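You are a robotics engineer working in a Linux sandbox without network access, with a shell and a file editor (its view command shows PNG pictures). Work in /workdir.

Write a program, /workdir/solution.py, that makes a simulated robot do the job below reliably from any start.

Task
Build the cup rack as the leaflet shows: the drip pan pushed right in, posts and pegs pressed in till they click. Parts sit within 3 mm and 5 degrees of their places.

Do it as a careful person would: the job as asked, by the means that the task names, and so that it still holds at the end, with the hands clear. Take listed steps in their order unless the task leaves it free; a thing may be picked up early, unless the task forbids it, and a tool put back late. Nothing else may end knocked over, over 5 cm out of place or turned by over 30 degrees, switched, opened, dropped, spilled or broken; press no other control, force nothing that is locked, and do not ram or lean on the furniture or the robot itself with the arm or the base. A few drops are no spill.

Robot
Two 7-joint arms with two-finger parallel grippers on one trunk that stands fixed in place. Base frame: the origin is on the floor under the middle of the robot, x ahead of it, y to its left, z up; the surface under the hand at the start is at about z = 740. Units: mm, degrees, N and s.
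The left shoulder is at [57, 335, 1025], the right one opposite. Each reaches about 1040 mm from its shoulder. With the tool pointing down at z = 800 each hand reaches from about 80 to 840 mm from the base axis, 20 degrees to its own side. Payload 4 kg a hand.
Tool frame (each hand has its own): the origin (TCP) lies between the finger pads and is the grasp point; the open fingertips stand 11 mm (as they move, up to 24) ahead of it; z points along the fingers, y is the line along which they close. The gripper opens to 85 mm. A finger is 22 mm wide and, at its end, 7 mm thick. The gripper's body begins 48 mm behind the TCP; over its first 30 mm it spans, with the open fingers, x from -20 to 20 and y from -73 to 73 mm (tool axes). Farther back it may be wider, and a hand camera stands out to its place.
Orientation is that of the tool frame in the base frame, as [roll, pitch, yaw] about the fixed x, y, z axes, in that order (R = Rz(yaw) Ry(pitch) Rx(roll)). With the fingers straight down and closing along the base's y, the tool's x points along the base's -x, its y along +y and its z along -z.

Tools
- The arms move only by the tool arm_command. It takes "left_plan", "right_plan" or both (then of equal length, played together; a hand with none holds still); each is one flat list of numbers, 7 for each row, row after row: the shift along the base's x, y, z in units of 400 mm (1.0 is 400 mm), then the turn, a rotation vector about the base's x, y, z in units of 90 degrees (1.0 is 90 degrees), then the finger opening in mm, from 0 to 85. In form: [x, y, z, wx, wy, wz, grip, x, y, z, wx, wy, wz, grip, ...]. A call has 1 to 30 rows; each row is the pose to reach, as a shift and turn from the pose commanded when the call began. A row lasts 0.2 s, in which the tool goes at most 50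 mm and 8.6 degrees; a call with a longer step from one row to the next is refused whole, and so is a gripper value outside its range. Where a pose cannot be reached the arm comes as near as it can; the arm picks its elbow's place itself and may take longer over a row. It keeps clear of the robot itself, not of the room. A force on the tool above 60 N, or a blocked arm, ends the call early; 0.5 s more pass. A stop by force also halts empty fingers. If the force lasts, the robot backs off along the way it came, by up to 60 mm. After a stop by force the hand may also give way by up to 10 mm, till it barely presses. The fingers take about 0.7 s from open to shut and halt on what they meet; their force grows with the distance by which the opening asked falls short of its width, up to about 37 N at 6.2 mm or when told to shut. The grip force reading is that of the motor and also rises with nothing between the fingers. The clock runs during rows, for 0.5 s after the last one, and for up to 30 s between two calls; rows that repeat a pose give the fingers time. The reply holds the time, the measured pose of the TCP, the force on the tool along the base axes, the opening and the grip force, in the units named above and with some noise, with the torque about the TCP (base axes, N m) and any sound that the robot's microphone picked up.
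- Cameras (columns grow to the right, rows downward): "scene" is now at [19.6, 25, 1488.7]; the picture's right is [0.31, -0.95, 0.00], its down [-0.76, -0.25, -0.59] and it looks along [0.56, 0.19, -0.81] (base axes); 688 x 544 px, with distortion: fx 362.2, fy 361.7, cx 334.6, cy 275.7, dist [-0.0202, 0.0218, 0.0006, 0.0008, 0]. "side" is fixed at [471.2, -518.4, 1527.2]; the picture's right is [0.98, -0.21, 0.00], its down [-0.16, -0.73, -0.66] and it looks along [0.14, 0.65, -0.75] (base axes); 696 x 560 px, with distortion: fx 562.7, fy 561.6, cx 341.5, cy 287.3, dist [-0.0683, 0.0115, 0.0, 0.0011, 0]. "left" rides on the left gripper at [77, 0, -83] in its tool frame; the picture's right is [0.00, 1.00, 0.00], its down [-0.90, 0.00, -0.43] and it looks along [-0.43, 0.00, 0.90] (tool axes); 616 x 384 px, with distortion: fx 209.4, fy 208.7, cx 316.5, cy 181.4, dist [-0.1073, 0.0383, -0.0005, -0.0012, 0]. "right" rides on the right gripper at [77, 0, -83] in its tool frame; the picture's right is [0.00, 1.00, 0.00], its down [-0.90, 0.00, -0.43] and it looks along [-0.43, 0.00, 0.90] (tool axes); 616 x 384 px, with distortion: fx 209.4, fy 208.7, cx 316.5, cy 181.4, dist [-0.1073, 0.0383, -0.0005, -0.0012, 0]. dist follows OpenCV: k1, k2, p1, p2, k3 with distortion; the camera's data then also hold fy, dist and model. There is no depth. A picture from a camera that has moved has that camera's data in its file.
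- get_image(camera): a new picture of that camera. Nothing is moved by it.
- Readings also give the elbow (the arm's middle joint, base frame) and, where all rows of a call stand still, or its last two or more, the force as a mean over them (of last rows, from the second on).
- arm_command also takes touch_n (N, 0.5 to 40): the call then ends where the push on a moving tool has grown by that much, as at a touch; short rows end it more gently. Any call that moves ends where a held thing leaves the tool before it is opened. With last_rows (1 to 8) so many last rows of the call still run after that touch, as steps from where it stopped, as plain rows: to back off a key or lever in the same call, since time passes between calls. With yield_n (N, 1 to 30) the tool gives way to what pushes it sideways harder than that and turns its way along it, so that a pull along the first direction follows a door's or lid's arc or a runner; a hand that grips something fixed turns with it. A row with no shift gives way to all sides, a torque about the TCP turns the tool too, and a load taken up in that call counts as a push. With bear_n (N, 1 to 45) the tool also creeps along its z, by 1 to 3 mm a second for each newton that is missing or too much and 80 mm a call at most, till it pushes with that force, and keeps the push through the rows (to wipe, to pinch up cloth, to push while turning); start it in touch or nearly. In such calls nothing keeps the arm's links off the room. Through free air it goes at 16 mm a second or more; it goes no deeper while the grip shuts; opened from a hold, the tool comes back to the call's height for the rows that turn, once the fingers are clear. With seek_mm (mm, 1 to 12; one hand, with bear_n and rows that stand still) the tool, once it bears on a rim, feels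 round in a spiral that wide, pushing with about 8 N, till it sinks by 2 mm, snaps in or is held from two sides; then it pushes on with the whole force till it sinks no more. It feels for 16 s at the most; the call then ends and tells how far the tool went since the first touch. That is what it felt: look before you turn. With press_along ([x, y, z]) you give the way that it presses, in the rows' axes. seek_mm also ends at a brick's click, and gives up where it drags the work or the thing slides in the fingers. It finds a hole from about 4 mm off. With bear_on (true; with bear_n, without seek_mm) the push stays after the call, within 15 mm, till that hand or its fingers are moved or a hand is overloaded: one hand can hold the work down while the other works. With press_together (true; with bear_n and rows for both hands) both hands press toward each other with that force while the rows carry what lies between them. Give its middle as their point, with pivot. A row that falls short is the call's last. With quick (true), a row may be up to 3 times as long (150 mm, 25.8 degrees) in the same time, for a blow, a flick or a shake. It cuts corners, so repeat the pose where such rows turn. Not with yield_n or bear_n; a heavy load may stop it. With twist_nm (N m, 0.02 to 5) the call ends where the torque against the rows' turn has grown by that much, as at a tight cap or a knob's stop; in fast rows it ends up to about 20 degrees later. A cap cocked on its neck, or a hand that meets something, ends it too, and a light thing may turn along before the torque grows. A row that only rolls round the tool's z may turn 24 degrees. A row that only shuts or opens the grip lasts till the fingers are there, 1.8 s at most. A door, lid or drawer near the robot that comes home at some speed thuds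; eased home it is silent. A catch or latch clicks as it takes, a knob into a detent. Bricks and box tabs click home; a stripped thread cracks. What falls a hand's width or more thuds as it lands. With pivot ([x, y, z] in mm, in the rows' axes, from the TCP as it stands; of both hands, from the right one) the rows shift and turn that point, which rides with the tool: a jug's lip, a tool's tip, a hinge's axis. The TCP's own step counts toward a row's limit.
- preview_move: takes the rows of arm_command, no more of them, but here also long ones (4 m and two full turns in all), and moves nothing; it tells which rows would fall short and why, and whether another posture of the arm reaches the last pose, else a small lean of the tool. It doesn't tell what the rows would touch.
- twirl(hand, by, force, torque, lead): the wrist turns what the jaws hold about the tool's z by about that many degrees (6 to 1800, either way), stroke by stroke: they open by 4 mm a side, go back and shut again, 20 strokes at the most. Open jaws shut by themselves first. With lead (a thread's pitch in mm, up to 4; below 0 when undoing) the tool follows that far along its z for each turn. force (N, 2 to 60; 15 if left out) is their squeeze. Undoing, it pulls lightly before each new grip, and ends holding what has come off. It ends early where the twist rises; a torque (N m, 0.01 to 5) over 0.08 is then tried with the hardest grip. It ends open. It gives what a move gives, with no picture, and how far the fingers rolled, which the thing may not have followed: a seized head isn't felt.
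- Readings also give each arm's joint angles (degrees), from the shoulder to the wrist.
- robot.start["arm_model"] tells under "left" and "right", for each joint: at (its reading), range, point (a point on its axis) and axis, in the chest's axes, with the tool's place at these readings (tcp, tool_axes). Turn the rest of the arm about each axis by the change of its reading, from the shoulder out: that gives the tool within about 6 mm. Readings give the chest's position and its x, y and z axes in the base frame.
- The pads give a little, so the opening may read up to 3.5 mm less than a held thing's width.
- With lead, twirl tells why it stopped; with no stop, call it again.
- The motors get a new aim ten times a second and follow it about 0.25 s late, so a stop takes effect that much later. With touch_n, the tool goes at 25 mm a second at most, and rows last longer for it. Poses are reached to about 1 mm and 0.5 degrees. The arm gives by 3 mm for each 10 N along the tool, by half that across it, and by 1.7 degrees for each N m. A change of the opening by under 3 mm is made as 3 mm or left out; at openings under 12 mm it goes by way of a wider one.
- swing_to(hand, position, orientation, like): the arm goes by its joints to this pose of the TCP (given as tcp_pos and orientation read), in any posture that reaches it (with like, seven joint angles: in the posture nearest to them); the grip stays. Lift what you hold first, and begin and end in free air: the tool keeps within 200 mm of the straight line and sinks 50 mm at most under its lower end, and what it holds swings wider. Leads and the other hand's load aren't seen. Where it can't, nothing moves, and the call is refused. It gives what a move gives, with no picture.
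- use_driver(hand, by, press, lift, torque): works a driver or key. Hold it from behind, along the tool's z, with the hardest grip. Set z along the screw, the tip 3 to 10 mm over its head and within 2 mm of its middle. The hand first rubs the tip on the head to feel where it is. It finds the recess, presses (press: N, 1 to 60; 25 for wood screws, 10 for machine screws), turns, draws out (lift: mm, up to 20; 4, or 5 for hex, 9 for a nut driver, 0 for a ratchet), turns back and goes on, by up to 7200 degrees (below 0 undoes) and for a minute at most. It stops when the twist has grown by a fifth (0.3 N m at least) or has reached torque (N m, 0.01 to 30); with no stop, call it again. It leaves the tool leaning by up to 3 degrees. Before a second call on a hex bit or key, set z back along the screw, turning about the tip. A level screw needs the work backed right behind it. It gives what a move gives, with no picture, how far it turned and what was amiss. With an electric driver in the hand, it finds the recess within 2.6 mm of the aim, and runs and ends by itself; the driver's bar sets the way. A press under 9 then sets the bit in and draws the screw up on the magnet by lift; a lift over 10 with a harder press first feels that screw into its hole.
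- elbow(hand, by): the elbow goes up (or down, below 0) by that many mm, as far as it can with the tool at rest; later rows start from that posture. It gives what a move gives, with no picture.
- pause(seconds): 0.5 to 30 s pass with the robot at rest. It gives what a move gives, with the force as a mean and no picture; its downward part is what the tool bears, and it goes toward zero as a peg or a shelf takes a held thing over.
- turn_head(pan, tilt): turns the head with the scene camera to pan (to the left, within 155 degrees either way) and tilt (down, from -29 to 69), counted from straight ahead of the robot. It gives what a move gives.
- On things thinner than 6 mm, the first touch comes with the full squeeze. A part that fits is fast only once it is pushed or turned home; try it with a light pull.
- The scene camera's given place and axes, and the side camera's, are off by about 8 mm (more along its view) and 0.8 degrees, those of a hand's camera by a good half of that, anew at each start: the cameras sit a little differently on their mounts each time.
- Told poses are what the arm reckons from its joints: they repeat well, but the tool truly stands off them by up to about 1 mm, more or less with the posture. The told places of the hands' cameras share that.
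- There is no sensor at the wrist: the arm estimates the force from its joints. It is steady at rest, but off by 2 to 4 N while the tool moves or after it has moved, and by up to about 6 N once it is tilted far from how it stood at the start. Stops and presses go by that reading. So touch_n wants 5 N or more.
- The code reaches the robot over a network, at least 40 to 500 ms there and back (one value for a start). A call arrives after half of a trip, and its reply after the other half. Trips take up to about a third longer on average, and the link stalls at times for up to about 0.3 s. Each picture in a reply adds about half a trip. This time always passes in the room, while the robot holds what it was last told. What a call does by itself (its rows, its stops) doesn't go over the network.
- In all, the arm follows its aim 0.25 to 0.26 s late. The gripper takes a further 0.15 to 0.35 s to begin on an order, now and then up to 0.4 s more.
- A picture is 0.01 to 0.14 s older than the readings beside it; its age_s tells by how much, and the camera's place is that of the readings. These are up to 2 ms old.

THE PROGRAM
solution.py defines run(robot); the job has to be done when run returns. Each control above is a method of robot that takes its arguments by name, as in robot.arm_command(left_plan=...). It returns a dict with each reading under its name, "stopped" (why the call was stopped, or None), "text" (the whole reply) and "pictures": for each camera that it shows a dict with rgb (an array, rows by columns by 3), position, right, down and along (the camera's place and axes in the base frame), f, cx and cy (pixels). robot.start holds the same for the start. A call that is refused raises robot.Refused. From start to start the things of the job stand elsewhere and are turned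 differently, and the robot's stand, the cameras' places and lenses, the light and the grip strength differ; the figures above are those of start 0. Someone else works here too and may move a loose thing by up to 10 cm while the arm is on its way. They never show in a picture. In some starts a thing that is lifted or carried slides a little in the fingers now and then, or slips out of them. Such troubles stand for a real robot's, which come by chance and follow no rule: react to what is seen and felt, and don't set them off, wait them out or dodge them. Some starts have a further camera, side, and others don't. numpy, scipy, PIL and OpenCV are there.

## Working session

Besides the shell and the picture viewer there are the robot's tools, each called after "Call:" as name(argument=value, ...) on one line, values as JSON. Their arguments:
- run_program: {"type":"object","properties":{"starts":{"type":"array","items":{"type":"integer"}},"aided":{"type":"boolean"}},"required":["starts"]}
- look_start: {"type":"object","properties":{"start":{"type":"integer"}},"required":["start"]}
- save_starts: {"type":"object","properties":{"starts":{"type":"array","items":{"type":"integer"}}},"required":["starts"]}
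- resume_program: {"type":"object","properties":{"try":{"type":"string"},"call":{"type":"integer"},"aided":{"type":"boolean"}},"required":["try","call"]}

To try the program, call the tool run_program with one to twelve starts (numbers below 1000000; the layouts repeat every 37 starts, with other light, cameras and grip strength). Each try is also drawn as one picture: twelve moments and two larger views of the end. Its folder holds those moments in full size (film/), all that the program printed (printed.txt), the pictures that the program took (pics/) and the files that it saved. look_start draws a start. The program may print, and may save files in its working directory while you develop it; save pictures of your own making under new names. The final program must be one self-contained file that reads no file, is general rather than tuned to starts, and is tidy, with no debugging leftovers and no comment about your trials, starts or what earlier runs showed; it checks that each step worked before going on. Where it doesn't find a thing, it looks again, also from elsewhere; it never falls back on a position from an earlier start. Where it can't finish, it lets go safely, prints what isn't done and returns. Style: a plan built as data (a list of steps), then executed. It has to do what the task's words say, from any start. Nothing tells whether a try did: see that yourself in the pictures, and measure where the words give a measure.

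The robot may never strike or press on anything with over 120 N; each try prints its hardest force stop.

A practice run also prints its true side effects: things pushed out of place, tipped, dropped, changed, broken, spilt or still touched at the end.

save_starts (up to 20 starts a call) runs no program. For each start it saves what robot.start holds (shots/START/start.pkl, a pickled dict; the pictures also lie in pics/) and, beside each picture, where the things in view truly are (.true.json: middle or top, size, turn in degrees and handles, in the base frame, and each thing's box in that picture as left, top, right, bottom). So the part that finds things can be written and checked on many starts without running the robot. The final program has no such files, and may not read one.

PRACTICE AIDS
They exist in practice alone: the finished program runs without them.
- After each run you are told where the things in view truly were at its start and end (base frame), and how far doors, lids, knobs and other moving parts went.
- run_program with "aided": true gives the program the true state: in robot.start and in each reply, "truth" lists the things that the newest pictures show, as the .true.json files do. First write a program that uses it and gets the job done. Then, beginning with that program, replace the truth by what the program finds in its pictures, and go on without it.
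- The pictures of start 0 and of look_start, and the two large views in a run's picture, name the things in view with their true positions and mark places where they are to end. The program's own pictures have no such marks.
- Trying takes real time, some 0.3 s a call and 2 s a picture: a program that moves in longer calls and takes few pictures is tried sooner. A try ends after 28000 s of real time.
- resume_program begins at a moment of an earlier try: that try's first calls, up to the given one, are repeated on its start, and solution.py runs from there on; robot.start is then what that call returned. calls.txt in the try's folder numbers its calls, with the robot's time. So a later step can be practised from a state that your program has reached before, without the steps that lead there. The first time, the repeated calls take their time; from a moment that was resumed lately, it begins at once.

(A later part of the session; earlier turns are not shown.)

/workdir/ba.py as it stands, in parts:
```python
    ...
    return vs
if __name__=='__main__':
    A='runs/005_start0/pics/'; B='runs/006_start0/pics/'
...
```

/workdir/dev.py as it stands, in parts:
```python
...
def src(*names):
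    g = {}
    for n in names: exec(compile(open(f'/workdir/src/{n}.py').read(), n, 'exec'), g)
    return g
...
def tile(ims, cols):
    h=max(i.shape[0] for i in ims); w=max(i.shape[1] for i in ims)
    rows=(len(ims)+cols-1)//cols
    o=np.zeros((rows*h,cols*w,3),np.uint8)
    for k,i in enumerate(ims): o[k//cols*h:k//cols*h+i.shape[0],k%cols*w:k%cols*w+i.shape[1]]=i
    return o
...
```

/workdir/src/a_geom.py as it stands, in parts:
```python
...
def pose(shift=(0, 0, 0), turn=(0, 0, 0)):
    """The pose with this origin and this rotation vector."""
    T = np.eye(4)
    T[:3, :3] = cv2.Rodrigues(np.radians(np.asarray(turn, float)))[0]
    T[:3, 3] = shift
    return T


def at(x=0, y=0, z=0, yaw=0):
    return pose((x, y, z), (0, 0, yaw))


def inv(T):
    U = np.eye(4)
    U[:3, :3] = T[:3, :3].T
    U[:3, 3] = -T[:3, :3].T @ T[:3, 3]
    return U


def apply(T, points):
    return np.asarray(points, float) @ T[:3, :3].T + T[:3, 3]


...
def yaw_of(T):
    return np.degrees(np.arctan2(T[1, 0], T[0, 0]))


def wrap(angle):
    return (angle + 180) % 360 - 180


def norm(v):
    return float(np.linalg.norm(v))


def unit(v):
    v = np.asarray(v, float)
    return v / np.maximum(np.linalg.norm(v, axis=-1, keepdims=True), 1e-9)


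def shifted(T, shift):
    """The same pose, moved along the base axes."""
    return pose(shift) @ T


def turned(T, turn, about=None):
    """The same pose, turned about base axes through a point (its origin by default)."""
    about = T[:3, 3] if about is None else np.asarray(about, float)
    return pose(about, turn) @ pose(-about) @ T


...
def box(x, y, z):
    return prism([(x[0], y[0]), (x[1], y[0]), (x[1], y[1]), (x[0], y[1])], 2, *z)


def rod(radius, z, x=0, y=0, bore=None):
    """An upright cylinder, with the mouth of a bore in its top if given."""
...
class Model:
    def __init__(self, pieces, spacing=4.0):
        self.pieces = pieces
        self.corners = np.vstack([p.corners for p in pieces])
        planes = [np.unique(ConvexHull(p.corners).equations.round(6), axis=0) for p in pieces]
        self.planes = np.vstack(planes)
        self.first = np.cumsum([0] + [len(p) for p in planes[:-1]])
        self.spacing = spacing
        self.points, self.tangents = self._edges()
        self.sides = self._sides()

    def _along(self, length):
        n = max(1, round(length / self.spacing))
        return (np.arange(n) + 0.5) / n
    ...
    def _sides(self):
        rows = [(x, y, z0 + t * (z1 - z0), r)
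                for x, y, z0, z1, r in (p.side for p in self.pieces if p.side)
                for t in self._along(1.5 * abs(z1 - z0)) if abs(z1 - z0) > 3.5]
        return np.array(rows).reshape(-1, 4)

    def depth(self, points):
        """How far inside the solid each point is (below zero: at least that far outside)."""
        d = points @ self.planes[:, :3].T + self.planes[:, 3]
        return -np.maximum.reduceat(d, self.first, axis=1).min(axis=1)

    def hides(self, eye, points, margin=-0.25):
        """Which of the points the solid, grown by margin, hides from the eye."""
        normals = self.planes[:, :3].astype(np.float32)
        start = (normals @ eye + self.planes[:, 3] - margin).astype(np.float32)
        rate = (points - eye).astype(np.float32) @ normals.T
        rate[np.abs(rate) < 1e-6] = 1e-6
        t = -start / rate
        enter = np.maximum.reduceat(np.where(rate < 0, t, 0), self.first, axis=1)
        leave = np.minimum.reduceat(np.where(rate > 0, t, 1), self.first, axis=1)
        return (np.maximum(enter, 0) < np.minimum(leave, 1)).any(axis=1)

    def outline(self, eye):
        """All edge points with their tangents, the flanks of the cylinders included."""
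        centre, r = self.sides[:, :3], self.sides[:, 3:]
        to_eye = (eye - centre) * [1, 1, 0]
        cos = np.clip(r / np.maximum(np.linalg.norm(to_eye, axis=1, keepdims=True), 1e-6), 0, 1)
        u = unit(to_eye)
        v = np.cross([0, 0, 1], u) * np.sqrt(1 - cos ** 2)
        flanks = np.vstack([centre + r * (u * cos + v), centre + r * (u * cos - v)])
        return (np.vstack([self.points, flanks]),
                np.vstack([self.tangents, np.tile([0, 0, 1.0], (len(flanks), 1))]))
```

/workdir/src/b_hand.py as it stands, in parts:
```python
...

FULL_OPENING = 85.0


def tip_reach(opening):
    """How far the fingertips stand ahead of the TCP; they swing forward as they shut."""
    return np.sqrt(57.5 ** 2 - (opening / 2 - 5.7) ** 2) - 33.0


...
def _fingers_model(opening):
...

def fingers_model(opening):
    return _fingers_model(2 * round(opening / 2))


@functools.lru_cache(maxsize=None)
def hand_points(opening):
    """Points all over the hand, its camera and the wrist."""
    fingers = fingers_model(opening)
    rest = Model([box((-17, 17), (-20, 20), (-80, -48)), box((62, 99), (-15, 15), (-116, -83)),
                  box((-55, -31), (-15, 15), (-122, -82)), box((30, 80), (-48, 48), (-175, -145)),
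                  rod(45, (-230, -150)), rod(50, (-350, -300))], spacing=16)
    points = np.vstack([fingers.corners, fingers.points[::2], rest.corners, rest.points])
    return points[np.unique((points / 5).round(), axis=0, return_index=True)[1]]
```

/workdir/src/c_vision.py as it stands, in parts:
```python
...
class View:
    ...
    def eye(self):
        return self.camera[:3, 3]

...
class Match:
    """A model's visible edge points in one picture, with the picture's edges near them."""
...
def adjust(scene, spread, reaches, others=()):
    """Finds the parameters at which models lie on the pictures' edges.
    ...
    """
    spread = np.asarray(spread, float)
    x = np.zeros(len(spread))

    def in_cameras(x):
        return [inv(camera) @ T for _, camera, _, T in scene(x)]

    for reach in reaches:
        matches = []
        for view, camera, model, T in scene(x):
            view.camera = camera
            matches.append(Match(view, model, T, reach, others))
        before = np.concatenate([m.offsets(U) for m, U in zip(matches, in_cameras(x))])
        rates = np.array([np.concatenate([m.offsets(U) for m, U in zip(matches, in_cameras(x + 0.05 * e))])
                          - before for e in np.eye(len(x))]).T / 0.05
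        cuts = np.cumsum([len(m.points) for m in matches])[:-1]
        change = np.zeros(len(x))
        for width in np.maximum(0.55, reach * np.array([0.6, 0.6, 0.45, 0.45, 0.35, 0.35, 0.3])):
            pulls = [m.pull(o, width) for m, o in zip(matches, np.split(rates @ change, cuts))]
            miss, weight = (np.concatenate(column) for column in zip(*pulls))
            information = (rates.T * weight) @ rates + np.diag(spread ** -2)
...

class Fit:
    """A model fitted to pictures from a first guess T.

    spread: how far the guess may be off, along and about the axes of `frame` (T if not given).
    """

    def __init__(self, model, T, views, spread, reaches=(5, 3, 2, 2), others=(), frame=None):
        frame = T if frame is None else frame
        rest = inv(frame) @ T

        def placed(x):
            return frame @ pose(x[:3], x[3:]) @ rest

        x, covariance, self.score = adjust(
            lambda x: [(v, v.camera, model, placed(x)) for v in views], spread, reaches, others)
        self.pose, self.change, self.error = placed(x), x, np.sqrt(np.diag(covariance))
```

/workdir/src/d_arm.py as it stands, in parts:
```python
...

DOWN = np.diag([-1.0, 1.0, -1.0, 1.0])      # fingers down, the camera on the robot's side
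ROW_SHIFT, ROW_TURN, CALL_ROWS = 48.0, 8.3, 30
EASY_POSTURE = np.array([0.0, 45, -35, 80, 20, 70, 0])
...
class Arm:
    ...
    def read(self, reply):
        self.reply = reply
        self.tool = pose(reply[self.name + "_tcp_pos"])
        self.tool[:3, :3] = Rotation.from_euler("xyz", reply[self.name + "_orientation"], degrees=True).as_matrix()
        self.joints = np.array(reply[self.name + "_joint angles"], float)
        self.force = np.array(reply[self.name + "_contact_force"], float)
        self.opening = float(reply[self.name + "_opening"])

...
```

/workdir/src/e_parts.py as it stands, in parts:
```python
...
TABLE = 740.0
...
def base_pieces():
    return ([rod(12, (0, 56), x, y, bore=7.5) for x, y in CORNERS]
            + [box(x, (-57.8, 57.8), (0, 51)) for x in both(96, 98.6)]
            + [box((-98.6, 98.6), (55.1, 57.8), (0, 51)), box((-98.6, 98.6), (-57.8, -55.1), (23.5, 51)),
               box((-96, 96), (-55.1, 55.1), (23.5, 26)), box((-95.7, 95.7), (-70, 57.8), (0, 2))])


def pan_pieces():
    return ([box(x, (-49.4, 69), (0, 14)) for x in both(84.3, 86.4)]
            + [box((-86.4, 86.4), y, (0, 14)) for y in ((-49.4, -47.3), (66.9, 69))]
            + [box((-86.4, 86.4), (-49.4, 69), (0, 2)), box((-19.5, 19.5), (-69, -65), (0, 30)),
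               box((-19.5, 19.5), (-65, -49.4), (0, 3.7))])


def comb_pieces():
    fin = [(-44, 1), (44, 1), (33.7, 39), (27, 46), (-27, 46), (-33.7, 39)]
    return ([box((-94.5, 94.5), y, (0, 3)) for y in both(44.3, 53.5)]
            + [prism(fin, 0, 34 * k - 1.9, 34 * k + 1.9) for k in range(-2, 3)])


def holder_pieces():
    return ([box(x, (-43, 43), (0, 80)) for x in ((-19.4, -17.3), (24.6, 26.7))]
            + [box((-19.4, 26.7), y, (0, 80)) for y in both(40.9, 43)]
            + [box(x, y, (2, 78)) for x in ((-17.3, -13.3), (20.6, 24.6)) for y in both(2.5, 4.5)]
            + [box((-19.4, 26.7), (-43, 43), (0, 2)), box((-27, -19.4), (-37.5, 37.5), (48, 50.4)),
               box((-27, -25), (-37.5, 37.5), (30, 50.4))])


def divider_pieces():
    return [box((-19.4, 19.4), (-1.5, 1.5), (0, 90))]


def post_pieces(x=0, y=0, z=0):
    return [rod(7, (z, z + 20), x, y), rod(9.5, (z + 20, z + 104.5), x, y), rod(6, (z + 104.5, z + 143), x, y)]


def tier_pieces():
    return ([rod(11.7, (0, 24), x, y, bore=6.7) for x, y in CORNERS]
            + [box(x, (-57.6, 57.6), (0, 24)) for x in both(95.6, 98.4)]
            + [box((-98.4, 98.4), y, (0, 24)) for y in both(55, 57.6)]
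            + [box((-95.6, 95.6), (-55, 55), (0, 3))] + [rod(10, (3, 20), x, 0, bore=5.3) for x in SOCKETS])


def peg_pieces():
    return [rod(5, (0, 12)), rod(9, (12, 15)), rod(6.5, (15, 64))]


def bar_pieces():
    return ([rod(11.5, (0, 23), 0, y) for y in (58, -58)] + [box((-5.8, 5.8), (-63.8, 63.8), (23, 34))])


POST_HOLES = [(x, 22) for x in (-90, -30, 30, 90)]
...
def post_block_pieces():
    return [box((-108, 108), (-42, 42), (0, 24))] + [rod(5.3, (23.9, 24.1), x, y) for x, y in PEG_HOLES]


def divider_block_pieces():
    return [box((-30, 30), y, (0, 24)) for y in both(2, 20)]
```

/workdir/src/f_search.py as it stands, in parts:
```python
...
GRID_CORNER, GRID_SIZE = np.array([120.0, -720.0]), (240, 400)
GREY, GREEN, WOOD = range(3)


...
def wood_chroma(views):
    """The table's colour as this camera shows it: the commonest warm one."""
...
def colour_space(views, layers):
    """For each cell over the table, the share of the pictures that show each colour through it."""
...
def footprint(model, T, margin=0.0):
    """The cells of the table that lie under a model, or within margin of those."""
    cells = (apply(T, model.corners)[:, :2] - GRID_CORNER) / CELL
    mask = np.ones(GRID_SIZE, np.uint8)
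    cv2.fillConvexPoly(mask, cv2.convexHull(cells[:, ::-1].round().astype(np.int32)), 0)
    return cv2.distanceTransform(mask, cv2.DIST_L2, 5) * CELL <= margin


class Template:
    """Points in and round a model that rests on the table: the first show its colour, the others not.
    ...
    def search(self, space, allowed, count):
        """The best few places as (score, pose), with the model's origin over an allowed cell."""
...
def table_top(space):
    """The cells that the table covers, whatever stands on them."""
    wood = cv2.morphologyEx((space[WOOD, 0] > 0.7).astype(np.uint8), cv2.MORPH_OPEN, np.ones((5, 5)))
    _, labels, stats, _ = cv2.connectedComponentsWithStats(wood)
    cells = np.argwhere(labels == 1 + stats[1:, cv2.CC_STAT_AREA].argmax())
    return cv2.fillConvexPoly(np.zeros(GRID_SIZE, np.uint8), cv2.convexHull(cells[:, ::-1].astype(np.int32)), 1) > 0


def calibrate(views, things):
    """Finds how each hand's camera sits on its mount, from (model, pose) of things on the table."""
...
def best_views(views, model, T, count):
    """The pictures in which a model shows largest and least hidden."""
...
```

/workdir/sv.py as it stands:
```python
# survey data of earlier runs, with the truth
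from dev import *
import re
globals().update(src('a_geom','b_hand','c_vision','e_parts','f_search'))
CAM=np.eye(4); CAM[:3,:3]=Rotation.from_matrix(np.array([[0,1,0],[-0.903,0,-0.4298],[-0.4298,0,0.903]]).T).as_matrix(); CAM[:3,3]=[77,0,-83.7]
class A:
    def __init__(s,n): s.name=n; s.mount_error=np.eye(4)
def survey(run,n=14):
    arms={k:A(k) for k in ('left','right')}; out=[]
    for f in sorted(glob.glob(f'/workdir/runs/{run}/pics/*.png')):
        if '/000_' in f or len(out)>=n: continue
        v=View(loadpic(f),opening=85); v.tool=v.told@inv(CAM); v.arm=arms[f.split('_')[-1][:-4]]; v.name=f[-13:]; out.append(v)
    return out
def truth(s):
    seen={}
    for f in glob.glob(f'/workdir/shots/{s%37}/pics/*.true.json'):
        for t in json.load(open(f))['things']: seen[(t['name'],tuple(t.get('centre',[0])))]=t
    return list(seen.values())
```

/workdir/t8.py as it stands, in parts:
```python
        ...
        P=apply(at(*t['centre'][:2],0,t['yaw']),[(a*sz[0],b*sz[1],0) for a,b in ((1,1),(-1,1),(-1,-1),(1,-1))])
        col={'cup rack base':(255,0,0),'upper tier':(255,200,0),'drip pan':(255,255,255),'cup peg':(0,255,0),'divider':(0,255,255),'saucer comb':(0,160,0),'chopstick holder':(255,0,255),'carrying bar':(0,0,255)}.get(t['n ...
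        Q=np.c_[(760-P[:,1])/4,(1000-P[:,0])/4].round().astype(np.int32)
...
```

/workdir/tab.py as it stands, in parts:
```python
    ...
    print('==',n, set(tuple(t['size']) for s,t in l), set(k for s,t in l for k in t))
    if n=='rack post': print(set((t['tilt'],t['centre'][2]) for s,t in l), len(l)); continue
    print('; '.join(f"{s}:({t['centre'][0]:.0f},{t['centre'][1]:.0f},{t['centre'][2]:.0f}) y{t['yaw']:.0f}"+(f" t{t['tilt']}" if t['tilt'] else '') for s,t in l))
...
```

View /workdir/v/a.png

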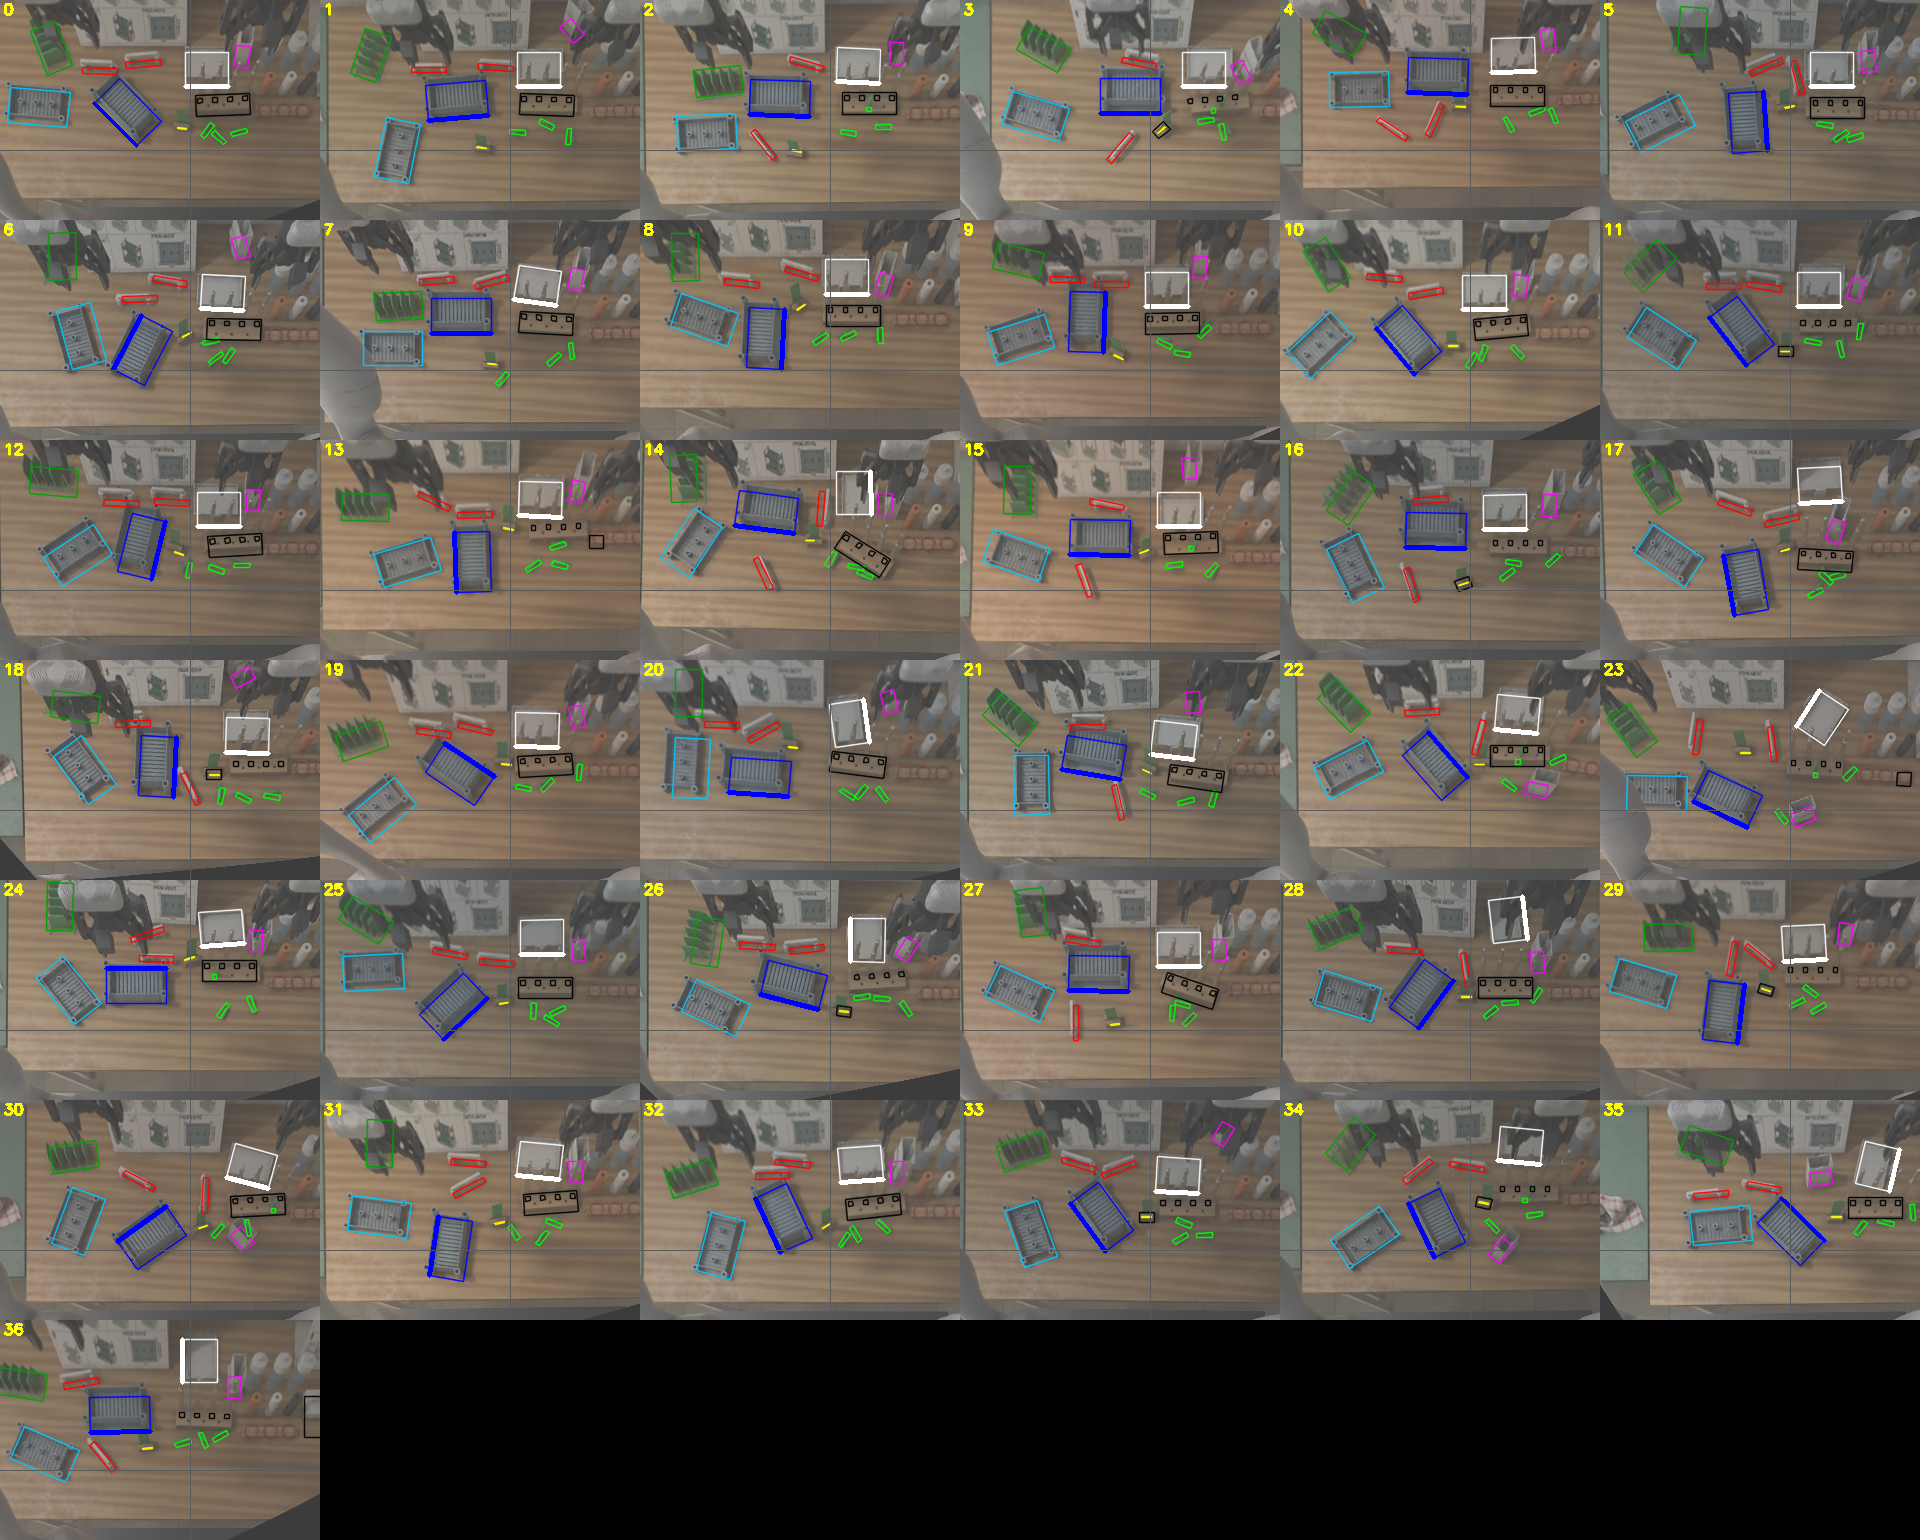

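```bash
cd /workdir && python3 - <<'EOF'
s=open('src/b_hand.py').read()
s=s[:s.index('def fingers_model(opening):\n    return')]+'''def fingers_model(opening):
    return _fingers_model(2 * round(opening / 2))


@functools.lru_cache(maxsize=None)
def hand_model(opening):
    """The whole hand with its camera and the wrist."""
    return Model(fingers_model(opening).pieces + [
        box((-17, 17), (-20, 20), (-80, -48)), box((62, 99), (-15, 15), (-116, -83)),
        box((-55, -31), (-15, 15), (-122, -82)), box((30, 80), (-48, 48), (-175, -145)),
        box((-42, 42), (-42, 42), (-355, -140))], spacing=12)
'''
open('src/b_hand.py','w').write(s)

s=open('src/a_geom.py').read()
s=s.replace('''        self.sides = self._sides()
''','''        self.sides = self._sides()
        self.low, self.high = self.corners.min(axis=0), self.corners.max(axis=0)
        self.middle, self.radius = (self.low + self.high) / 2, norm(self.high - self.low) / 2
''')
a=s.index('    def hides('); b=s.index('    def outline(')
s=s[:a]+'''    def clearance(self, points, enough=25.0):
        """About how far the nearest of the points is from the solid."""
        near = points[((points > self.low - enough) & (points < self.high + enough)).all(axis=1)]
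        return min(enough, -self.depth(near).max()) if len(near) else enough

    def hides(self, eye, points, margin=-0.25):
        """Which of the points the solid, grown by margin, hides from the eye."""
        hidden = np.linalg.norm(np.cross(unit(points - eye), self.middle - eye), axis=1) < self.radius + 4
        normals = self.planes[:, :3].astype(np.float32)
        start = (normals @ eye + self.planes[:, 3] - margin).astype(np.float32)
        rate = (points[hidden] - eye).astype(np.float32) @ normals.T
        rate[np.abs(rate) < 1e-6] = 1e-6
        t = -start / rate
        enter = np.maximum.reduceat(np.where(rate < 0, t, 0), self.first, axis=1)
        leave = np.minimum.reduceat(np.where(rate > 0, t, 1), self.first, axis=1)
        hidden[hidden] = (np.maximum(enter, 0) < np.minimum(leave, 1)).any(axis=1)
        return hidden

    @functools.cached_property
    def skin(self):
        """Points a few millimetres apart all over the solid."""
        points = [self.corners, self.points]
        for piece in self.pieces:
            for a, b, c in piece.corners[ConvexHull(piece.corners).simplices]:
                n = int(max(norm(a - b), norm(b - c), norm(c - a)) / 7) + 1
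                i, j = np.triu_indices(n + 1)
                points.append(a + np.outer(i / n, b - a) + np.outer(1 - j / n, c - a))
        points = np.vstack(points)
        return points[np.unique((points / 6).round(), axis=0, return_index=True)[1]]

'''+s[b:]
open('src/a_geom.py','w').write(s)

s=open('src/c_vision.py').read()
s=s.replace('''        matches = []
        for view, camera, model, T in scene(x):
            view.camera = camera
            matches.append(Match(view, model, T, reach, others))
''','''        matches, shown = [], scene(x)
        for view, camera, model, T in shown:
            view.camera = camera
            fellows = [(m, U) for v, _, m, U in shown if v is view and U is not T]
            matches.append(Match(view, model, T, reach, fellows + list(others)))
''')
s=s[:s.index('class Fit:')]+'''class Fit:
    """Models that move as one, fitted to pictures from a first guess.

    members and others (which may hide them) are lists of (model, pose). spread says how far
    the guess may be off along and about the axes of frame. `motion` leads from it to the fit.
    """

    def __init__(self, members, views, frame, spread, reaches=(5, 3, 2, 2), others=()):
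        back = inv(frame)

        def scene(x):
            motion = frame @ pose(x[:3], x[3:]) @ back
            return [(view, view.camera, model, motion @ T) for view in views for model, T in members]

        self.change, covariance, self.score = adjust(scene, spread, reaches, others)
        self.motion = frame @ pose(self.change[:3], self.change[3:]) @ back
        self.pose, self.error = self.motion @ members[0][1], np.sqrt(np.diag(covariance))
'''
open('src/c_vision.py','w').write(s)
EOF
cat >> src/e_parts.py <<'EOF'


class Grip:
    """A way to hold a part: the tool's pose in the part's frame.

    The pads close along `closing` (degrees round z) on `point`, where the part is `width` thick,
    and reach `sink` below it. The tool leans by `lean` about the closing line.
    """

    def __init__(self, point, closing, width, sink, lean=0, cost=0.0, room=16):
        a = np.radians(lean)
        behind_tip = (sink - 11 * abs(np.sin(a))) / np.cos(a)
        self.pose = (at(*point, closing - 90) @ pose(turn=(0, lean, 0)) @ DOWN
                     @ at(z=behind_tip - tip_reach(width)))
        self.width, self.opening, self.cost = width, min(FULL_OPENING, width + room), cost + abs(lean) / 8


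def grips(point, closing, width, sink, leans=(0, 16, -16, 32, -32), **options):
    """The same hold with the hand either way round, at several leans."""
    return [Grip(point, closing + half, width, sink, lean, **options) for half in (0, 180) for lean in leans]


def peg_grips():
    """Holds on a standing peg, and on one that lies with its x axis up, at a slant that lets it be stood up."""
    standing = [g for a in (0, 90) for g in grips((0, 0, 50), a, 13, 12, leans=(0,))]
    lying = [g for lean, cost in ((0, 0), (30, -3), (-30, 0)) for g in grips((0, 0, 0), 90, 13, 6, (lean,), cost=cost)]
    for grip in lying:
        grip.pose = at(z=46) @ inv(LYING) @ grip.pose
    return standing + lying


class Kind:
    """What is known of a part beforehand.

    rests: how it may lie on the table. twins: turns that leave it the same.
    mixups: other poses that look much the same in a picture.
    """

    def __init__(self, name, pieces, colour=None, grips=(), rests=(np.eye(4),), twins=(0,), mixups=(), marks=None):
        self.name, self.model, self.colour = name, Model(pieces), colour
        self.rests, self.twins, self.mixups = rests, [at(yaw=a) for a in twins], mixups
        self.marks, self.all_grips = Model(marks) if marks else self.model, grips

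    @functools.cached_property
    def grips(self):
        return [g for g in self.all_grips if hand_model(g.opening).clearance(apply(inv(g.pose), self.model.skin)) > 1.5]

    @functools.cached_property
    def templates(self):
        return [Template(self.marks, rest, self.colour, 360 if len(self.twins) != 2 else 180) for rest in self.rests]


def half_turn(x=0, y=0):
    return at(x, y, 0, 180) @ at(-x, -y)


GREY, GREEN, WOOD = range(3)
LYING = pose(turn=(0, -90, 0))
ALL_ROUND = range(0, 360, 30)

BASE = Kind("base", base_pieces(), GREY, mixups=[half_turn()],
            grips=[g for y in (56.5, -56.5) for g in grips((0, y, 40), 90, 2.7, 11, (0, 16, -16))])
PAN = Kind("drip pan", pan_pieces(), GREY, mixups=[half_turn(0, 9.8)],
           grips=grips((0, -67, 20), 90, 4, 11, room=12) + grips((0, -67, 21), 0, 39, 12, cost=3)
           + [g for x in (85.3, -85.3) for g in grips((x, 5, 9), 0, 2.1, 5, cost=5)]
           + [g for x, y in ((0, 68), (48, -48.3), (-48, -48.3)) for g in grips((x, y, 9), 90, 2.1, 5, cost=5)])
COMB = Kind("saucer comb", comb_pieces(), GREEN, twins=(0, 180), mixups=[at(34), at(-34)],
            grips=[g for k in range(-2, 3) for g in grips((34 * k, 0, 32), 0, 3.8, 14, cost=3 * abs(k))]
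            + grips((0, 0, 36), 90, 72, 9, cost=10))
HOLDER = Kind("chopstick holder", holder_pieces(), GREY, mixups=[half_turn(3.65)],
              grips=grips((3.65, 0, 68), 0, 46.1, 12)
              + [g for y in (42, -42) for g in grips((3.65, y, 70), 90, 2.1, 10, (0, 16, -16, 28, -28), cost=2)])
DIVIDER = Kind("divider", divider_pieces(), GREEN, rests=[at(z=4)], twins=(0, 180),
               grips=grips((0, 0, 82), 90, 3, 8, room=14))
POST = Kind("post", post_pieces(), twins=ALL_ROUND,
            grips=[g for a in (0, 45, 90, 135) for g in grips((0, 0, 124), a, 12, 17, (0, 16, -16))])
TIER = Kind("upper tier", tier_pieces(), GREY, twins=(0, 180),
            grips=[g for a in (0, 90) for g in grips((0, 0, 13), a, 20, 8, (0, 16, -16))])
PEG = Kind("peg", peg_pieces(), GREEN, twins=ALL_ROUND, grips=peg_grips(),
           rests=[pose((0, 0, 8), (0, -93, 0)) @ at(z=-32), at(z=10)], mixups=[pose((0, 0, 64), (180, 0, 0))])
BAR = Kind("carrying bar", bar_pieces(), GREY, twins=(0, 180), grips=grips((0, 0, 28), 0, 11.6, 11))
POST_BLOCK = Kind("post block", post_block_pieces(), GREY, mixups=[half_turn(0, 22), at(60), at(-60)],
                  marks=[rod(r, (z - 3, z + 1), x, y) for x, y in POST_HOLES for r, z in ((8, 108), (5, 146))])
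DIVIDER_BLOCK = Kind("divider block", divider_block_pieces())
EOF
python3 - <<'EOF'
s=open('/workdir/src/f_search.py').read()
s=s.replace("GREY, GREEN, WOOD = range(3)\n","")
open('/workdir/src/f_search.py','w').write(s)
s=open('/workdir/src/d_arm.py').read()
s=s.replace('DOWN = np.diag([-1.0, 1.0, -1.0, 1.0])      # fingers down, the camera on the robot\'s side\n','')
open('/workdir/src/d_arm.py','w').write(s)
s=open('/workdir/src/b_hand.py').read()
s=s.replace('FULL_OPENING = 85.0\n','FULL_OPENING = 85.0\nDOWN = np.diag([-1.0, 1.0, -1.0, 1.0])      # fingers down, the camera on the robot\'s side\n')
open('/workdir/src/b_hand.py','w').write(s)
EOF
cat > t9.py <<'EOF'
from sv import *
import time
t=time.time()
for k in (BASE,PAN,COMB,HOLDER,DIVIDER,POST,TIER,PEG,BAR):
    print(k.name,len(k.all_grips),len(k.grips),len(k.model.skin),[round(hand_model(g.opening).clearance(apply(inv(g.pose), k.model.skin)),1) for g in k.all_grips[:5]], round(time.time()-t,1))
T=PEG.rests[0]; print(apply(T,[(0,0,0),(0,0,13),(0,0,64)]), T[:3,0])
for g in PEG.grips: U=T@g.pose; print(U[:3,3].round(1),U[:3,2].round(2),U[:3,0].round(2),'|',g.pose[:3,2].round(2),g.pose[:3,0].round(2))
EOF
python3 t9.py
```

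```text
base 12 12 2962 [np.float64(5.4), np.float64(5.1), np.float64(5.1), np.float64(5.4), np.float64(5.1)] 0.0
drip pan 70 60 957 [np.float64(-0.7), np.float64(0.0), np.float64(-0.5), np.float64(0.3), np.float64(-0.8)] 0.1
saucer comb 60 60 1279 [np.float64(8.1), np.float64(8.1), np.float64(8.1), np.float64(3.4), np.float64(3.4)] 0.2
chopstick holder 30 30 796 [np.float64(8.0), np.float64(7.5), np.float64(7.5), np.float64(8.0), np.float64(6.7)] 0.2
divider 10 10 112 [np.float64(6.5), np.float64(6.5), np.float64(6.5), np.float64(6.5), np.float64(6.5)] 0.2
post 24 24 244 [np.float64(4.5), np.float64(4.8), np.float64(4.8), np.float64(4.5), np.float64(4.8)] 0.2
upper tier 12 12 1776 [np.float64(6.2), np.float64(5.7), np.float64(5.7), np.float64(6.2), np.float64(5.7)] 0.3
peg 10 10 95 [np.float64(7.5), np.float64(7.5), np.float64(8.0), np.float64(8.0), np.float64(8.0)] 0.3
carrying bar 10 10 300 [np.float64(8.2), np.float64(8.2), np.float64(8.2), np.float64(8.2), np.float64(8.2)] 0.3
[[ 31.95614511   0.           9.6747506 ]
 [ 18.97396116   0.           8.99438317]
 [-31.95614511   0.           6.3252494 ]] [-0.05233596  0.          0.99862953]
[-30.5   0.    6.4] [1.   0.   0.05] [ 0.  1. -0.] | [ 0.  0. -1.] [-0.  1.  0.]
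[-30.5   0.    6.4] [1.   0.   0.05] [ 0. -1. -0.] | [ 0.  0. -1.] [-0. -1.  0.]
[-30.5   0.    6.4] [1.   0.   0.05] [ 0.05  0.   -1.  ] | [ 0.  0. -1.] [-1.  0.  0.]
[-30.5   0.    6.4] [1.   0.   0.05] [-0.05 -0.    1.  ] | [ 0.  0. -1.] [ 1. -0.  0.]
[-14.9   0.   25.7] [ 0.05  0.   -1.  ] [-1.    0.   -0.05] | [-1.  0. -0.] [-0.  0.  1.]
[-14.9   0.   25.7] [ 0.05  0.   -1.  ] [ 1.   -0.    0.05] | [-1.  0. -0.] [ 0. -0. -1.]
[-3.1  0.  28.6] [-0.45  0.   -0.89] [-0.89  0.    0.45] | [-0.87  0.    0.5 ] [0.5  0.   0.87]
[-27.    0.   27.3] [ 0.54 -0.   -0.84] [ 0.84 -0.    0.54] | [-0.87 -0.   -0.5 ] [ 0.5  -0.   -0.87]
[-27.    0.   27.3] [ 0.54  0.   -0.84] [-0.84  0.   -0.54] | [-0.87  0.   -0.5 ] [-0.5   0.    0.87]
[-3.1 -0.  28.6] [-0.45  0.   -0.89] [ 0.89 -0.   -0.45] | [-0.87  0.    0.5 ] [-0.5  -0.   -0.87]
```

```bash
cd /workdir && python3 - <<'EOF'
s=open('src/e_parts.py').read()
s=s.replace("min(FULL_OPENING, width + room), cost + abs(lean) / 8","min(FULL_OPENING, width + room), cost")
s=s.replace("grips((0, -67, 20), 90, 4, 11, room=12)","grips((0, -67, 23), 90, 4, 7, room=12)")
s=s.replace('''    lying = [g for lean, cost in ((0, 0), (30, -3), (-30, 0)) for g in grips((0, 0, 0), 90, 13, 6, (lean,), cost=cost)]
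''','''    lying = [Grip((0, 0, 0), closing, 13, 6, lean) for closing, lean in ((90, 0), (270, 0), (270, 30), (270, 44))]
''')
open('src/e_parts.py','w').write(s)
EOF
cat > src/g_bench.py <<'EOF'

# ----------------------------------------------------------------------------
# What stands where
# ----------------------------------------------------------------------------

KIT = [(TIER, 1), (BASE, 1), (COMB, 1), (PAN, 1), (HOLDER, 1), (BAR, 2), (POST_BLOCK, 1), (DIVIDER, 1), (PEG, 3)]
SURE, LIKELY = 0.62, 0.48       # shares of a model's edges that must be found


class Thing:
    """A part, or a block that holds parts. It moves with its host, if it has one."""

    def __init__(self, kind, T, host=None):
        self.kind, self.pose, self.host = kind, T, host
        self.done = False

    @property
    def root(self):
        return self.host.root if self.host else self


def solids(things):
    return [(thing.kind.model, thing.pose) for thing in things]


def level_frame(T):
    return pose(T[:3, 3])


def cell_of(points):
    cells = ((points[..., :2] - GRID_CORNER) / CELL).round().astype(int)
    return tuple(np.moveaxis(np.clip(cells, 0, np.array(GRID_SIZE) - 1), -1, 0))


def fit_resting(kind, members, views, others=(), slack=1.0, mixups=True):
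    """Fits things that rest on the table as one; the first is of this kind and may be mixed up."""
    T = members[0][1]
    fits = []
    for mixup in [np.eye(4)] + (list(kind.mixups) if mixups else []):
        swap = T @ mixup @ inv(T)
        frame = level_frame(swap @ T)
        if kind is PEG and mixup[2, 2] < 0:
            if T[2, 2] > 0.5:
                continue
            swap = turned(np.eye(4), (0, 0, 180), apply(T, kind.model.middle))
        fit = Fit([(m, swap @ U) for m, U in members], views, frame, [5, 5, slack, 0.01, 0.01, 5], (6, 4, 2, 2), others)
        fit.motion = fit.motion @ swap
        fits.append(fit)
    return max(fits, key=lambda fit: fit.score)


class Bench:
    """The table with the things on it."""

    def __init__(self):
        self.things = []
        self.top = np.ones(GRID_SIZE, bool)
        self.clutter = np.zeros(GRID_SIZE, np.float32)      # heights of all that is not of the kit

    def all(self, kind):
        return [thing for thing in self.things if thing.kind is kind]

    def group(self, thing):
        """The thing's root, and everything that moves with it."""
        return [thing.root] + [t for t in self.things if t.root is thing.root and t.host]

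    def shift(self, thing, motion):
        """Moves a thing's group over the table."""
        root = thing.root
        moved = motion @ root.pose
        motion = shifted(turned(root.pose, (0, 0, yaw_of(motion))), (moved - root.pose)[:3, 3] * [1, 1, 0]) @ inv(root.pose)
        for member in self.group(thing):
            member.pose = motion @ member.pose

    def near(self, point, skip=()):
        return solids(t for t in self.things if t not in skip and norm((t.pose[:3, 3] - point)[:2]) < 330)

    @staticmethod
    def unpack(kind, T):
        """The things that belong together when one of this kind is found at T."""
        thing = Thing(kind, T)
        if kind is POST_BLOCK:
            return [thing] + [Thing(POST, T @ at(x, y, 4), thing) for x, y in POST_HOLES]
        if kind is DIVIDER and T[2, 2] > 0.9:
            thing.host = Thing(DIVIDER_BLOCK, T @ at(z=-4))
            return [thing, thing.host]
        return [thing]

    def find(self, kind, views, space, members=None, rough=False):
        """The best place for one more thing of this kind, or None."""
        allowed = self.top.copy()
        for thing in self.things:
            if thing.kind.colour is not None and thing.kind is not POST_BLOCK:
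                allowed &= ~footprint(thing.kind.model, thing.pose)
        members = members or (lambda T: solids(self.unpack(kind, T)))

        def tried(T, mixups):
            seen = best_views(views, kind.model, T, 1 if rough else 4)
            return seen and fit_resting(kind, members(T), seen, self.near(T[:3, 3]), 6 if rough else 0.7, mixups)

        guesses = [guess for template in kind.templates for guess in template.search(space, allowed, 14)]
        best = None
        for _, T in sorted(guesses, key=lambda guess: -guess[0]):
            fit = tried(T, False)
            if fit and fit.score > 0.4:
                fit = tried(fit.pose, True)
            if fit and (best is None or fit.score > best.score):
                best = fit
                if best.score > SURE:
                    break
        if best is None or best.score < LIKELY:
            return None
        return shifted(best.pose, (0, 0, -best.change[2]))

    def take_stock(self, views, space, wanted=KIT, rough=False):
        """Looks for the kit's things that are not known yet."""
        for kind, count in wanted:
            while len(self.all(kind)) < count:
                T = self.find(kind, views, space, rough=rough)
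                if T is None:
                    break
                self.things += self.unpack(kind, T)

    def map_clutter(self, space):
        """Whatever hides the wood from all sides and is not of the kit is taken to be in the way."""
        blocked = (space[WOOD] < 0.12) | (space.sum(axis=0) < 0.3)
        heights = np.cumprod(blocked | np.roll(blocked, -1, axis=0), axis=0).sum(axis=0) * LAYER
        heights = cv2.morphologyEx(heights.astype(np.float32), cv2.MORPH_OPEN, np.ones((2, 2)))
        for thing in self.things:
            heights[footprint(thing.kind.model, thing.pose, 10)] = 0
        heights[np.cumsum(self.top, axis=0) == 0] = 0       # nothing stands before the table or beside it
        heights[(np.cumsum(self.top, axis=0) <= 4) | (np.cumsum(self.top[:, ::-1], axis=1)[:, ::-1] <= 4)
                & (heights < 60)] = 0
        self.clutter = heights

    def heights(self, skip=()):
        heights = self.clutter.copy()
        for thing in self.things:
            if thing not in skip:
                for piece in thing.kind.model.pieces:
                    under = footprint(piece, thing.pose)
                    heights[under] = np.maximum(heights[under], apply(thing.pose, piece.corners)[:, 2].max() - TABLE)
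        return heights

    def cloud(self, skip=()):
        """Points on everything that the hand must keep clear of."""
        rim = self.clutter - cv2.erode(self.clutter, np.ones((3, 3)))
        points = [apply(t.pose, t.kind.model.skin) for t in self.things if t not in skip]
        for drop in np.arange(0, 280, 14):
            cells = np.argwhere(rim > drop) if drop else 2 * np.argwhere(self.clutter[::2, ::2] > 0)
            points.append(np.c_[GRID_CORNER + CELL * cells, TABLE + self.clutter[tuple(cells.T)] - drop])
        return np.vstack(points)
EOF
cat > t10.py <<'EOF'
from sv import *
import time
G=src('a_geom','b_hand','c_vision','e_parts','f_search','g_bench'); globals().update(G)
import sv; sv.View=View
NAMES={'cup rack base':BASE,'upper tier':TIER,'drip pan':PAN,'chopstick holder':HOLDER,'saucer comb':COMB,'carrying bar':BAR,'post block':POST_BLOCK,'divider':DIVIDER,'cup peg':PEG,'rack post':POST}
def stock(run):
    vs=survey(run)
    for side in ('left','right'):
        V=[v for v in vs if v.arm.name==side]; V[0].arm.wood=wood_chroma(V)
    t=time.time(); b=Bench(); sp=colour_space(vs,12); b.top=table_top(sp)
    b.take_stock(vs,sp,KIT[:5],True); n0=len(b.things)
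    sc=calibrate(vs,solids(b.things)); t1=time.time()-t
    b=Bench(); sp=colour_space(vs,36); b.top=table_top(sp); b.take_stock(vs,sp); b.map_clutter(sp)
    out=[]
    for th in truth(int(run.split('start')[1])):
        if th['name'] not in NAMES: continue
        k=NAMES[th['name']]
        d=[(norm(apply(x.pose,k.model.middle)[:2]-th['centre'][:2]),x) for x in b.all(k)]
        if not d: out.append('MISSING '+k.name); continue
        e,x=min(d,key=lambda a:a[0]); dy=wrap((yaw_of(x.pose)-th['yaw'])*len(k.twins))/len(k.twins) if len(k.twins)<3 else 0
        if e>3.5 or abs(dy)>3: out.append(f'{k.name} off {e:.1f} {dy:.0f}')
    print(run,n0,round(sc,2),round(t1,1),round(time.time()-t,1),len(b.things),out)
    return b,vs
if __name__=='__main__':
    ims=[]
    for run in sys.argv[1:]:
        b,vs=stock(run)
        pickle.dump(([(t.kind.name,t.pose,b.things.index(t.host) if t.host else None) for t in b.things],b.top,b.clutter),open(f'benches/{int(run.split("start")[1])%37}.pkl','wb'))
        im=cv2.applyColorMap(np.clip(b.clutter*.9,0,255).astype(np.uint8),cv2.COLORMAP_JET); im[b.clutter==0]=60; im[(b.clutter==0)&~b.top]=0
        h=b.heights(); im[h>b.clutter]=255
        ims.append(cv2.resize(im[::-1,::-1],None,fx=1.5,fy=1.5,interpolation=cv2.INTER_NEAREST))
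    cv2.imwrite('v/a.png',tile(ims,3))
EOF
mkdir -p benches; python3 t10.py 007_start{0,1,2,3,4,5}
```

```text
007_start0 5 0.74 3.6 13.5 12 ['MISSING post', 'MISSING post', 'MISSING post', 'MISSING post', 'MISSING post block']
007_start1 5 0.68 3.5 9.5 17 []
007_start2 5 0.78 3.4 10.5 17 []
007_start3 5 0.69 3.2 11.0 12 ['MISSING post', 'MISSING post', 'MISSING post', 'MISSING post']
007_start4 5 0.74 2.6 8.1 17 []
007_start5 5 0.6 2.8 8.7 17 []
```

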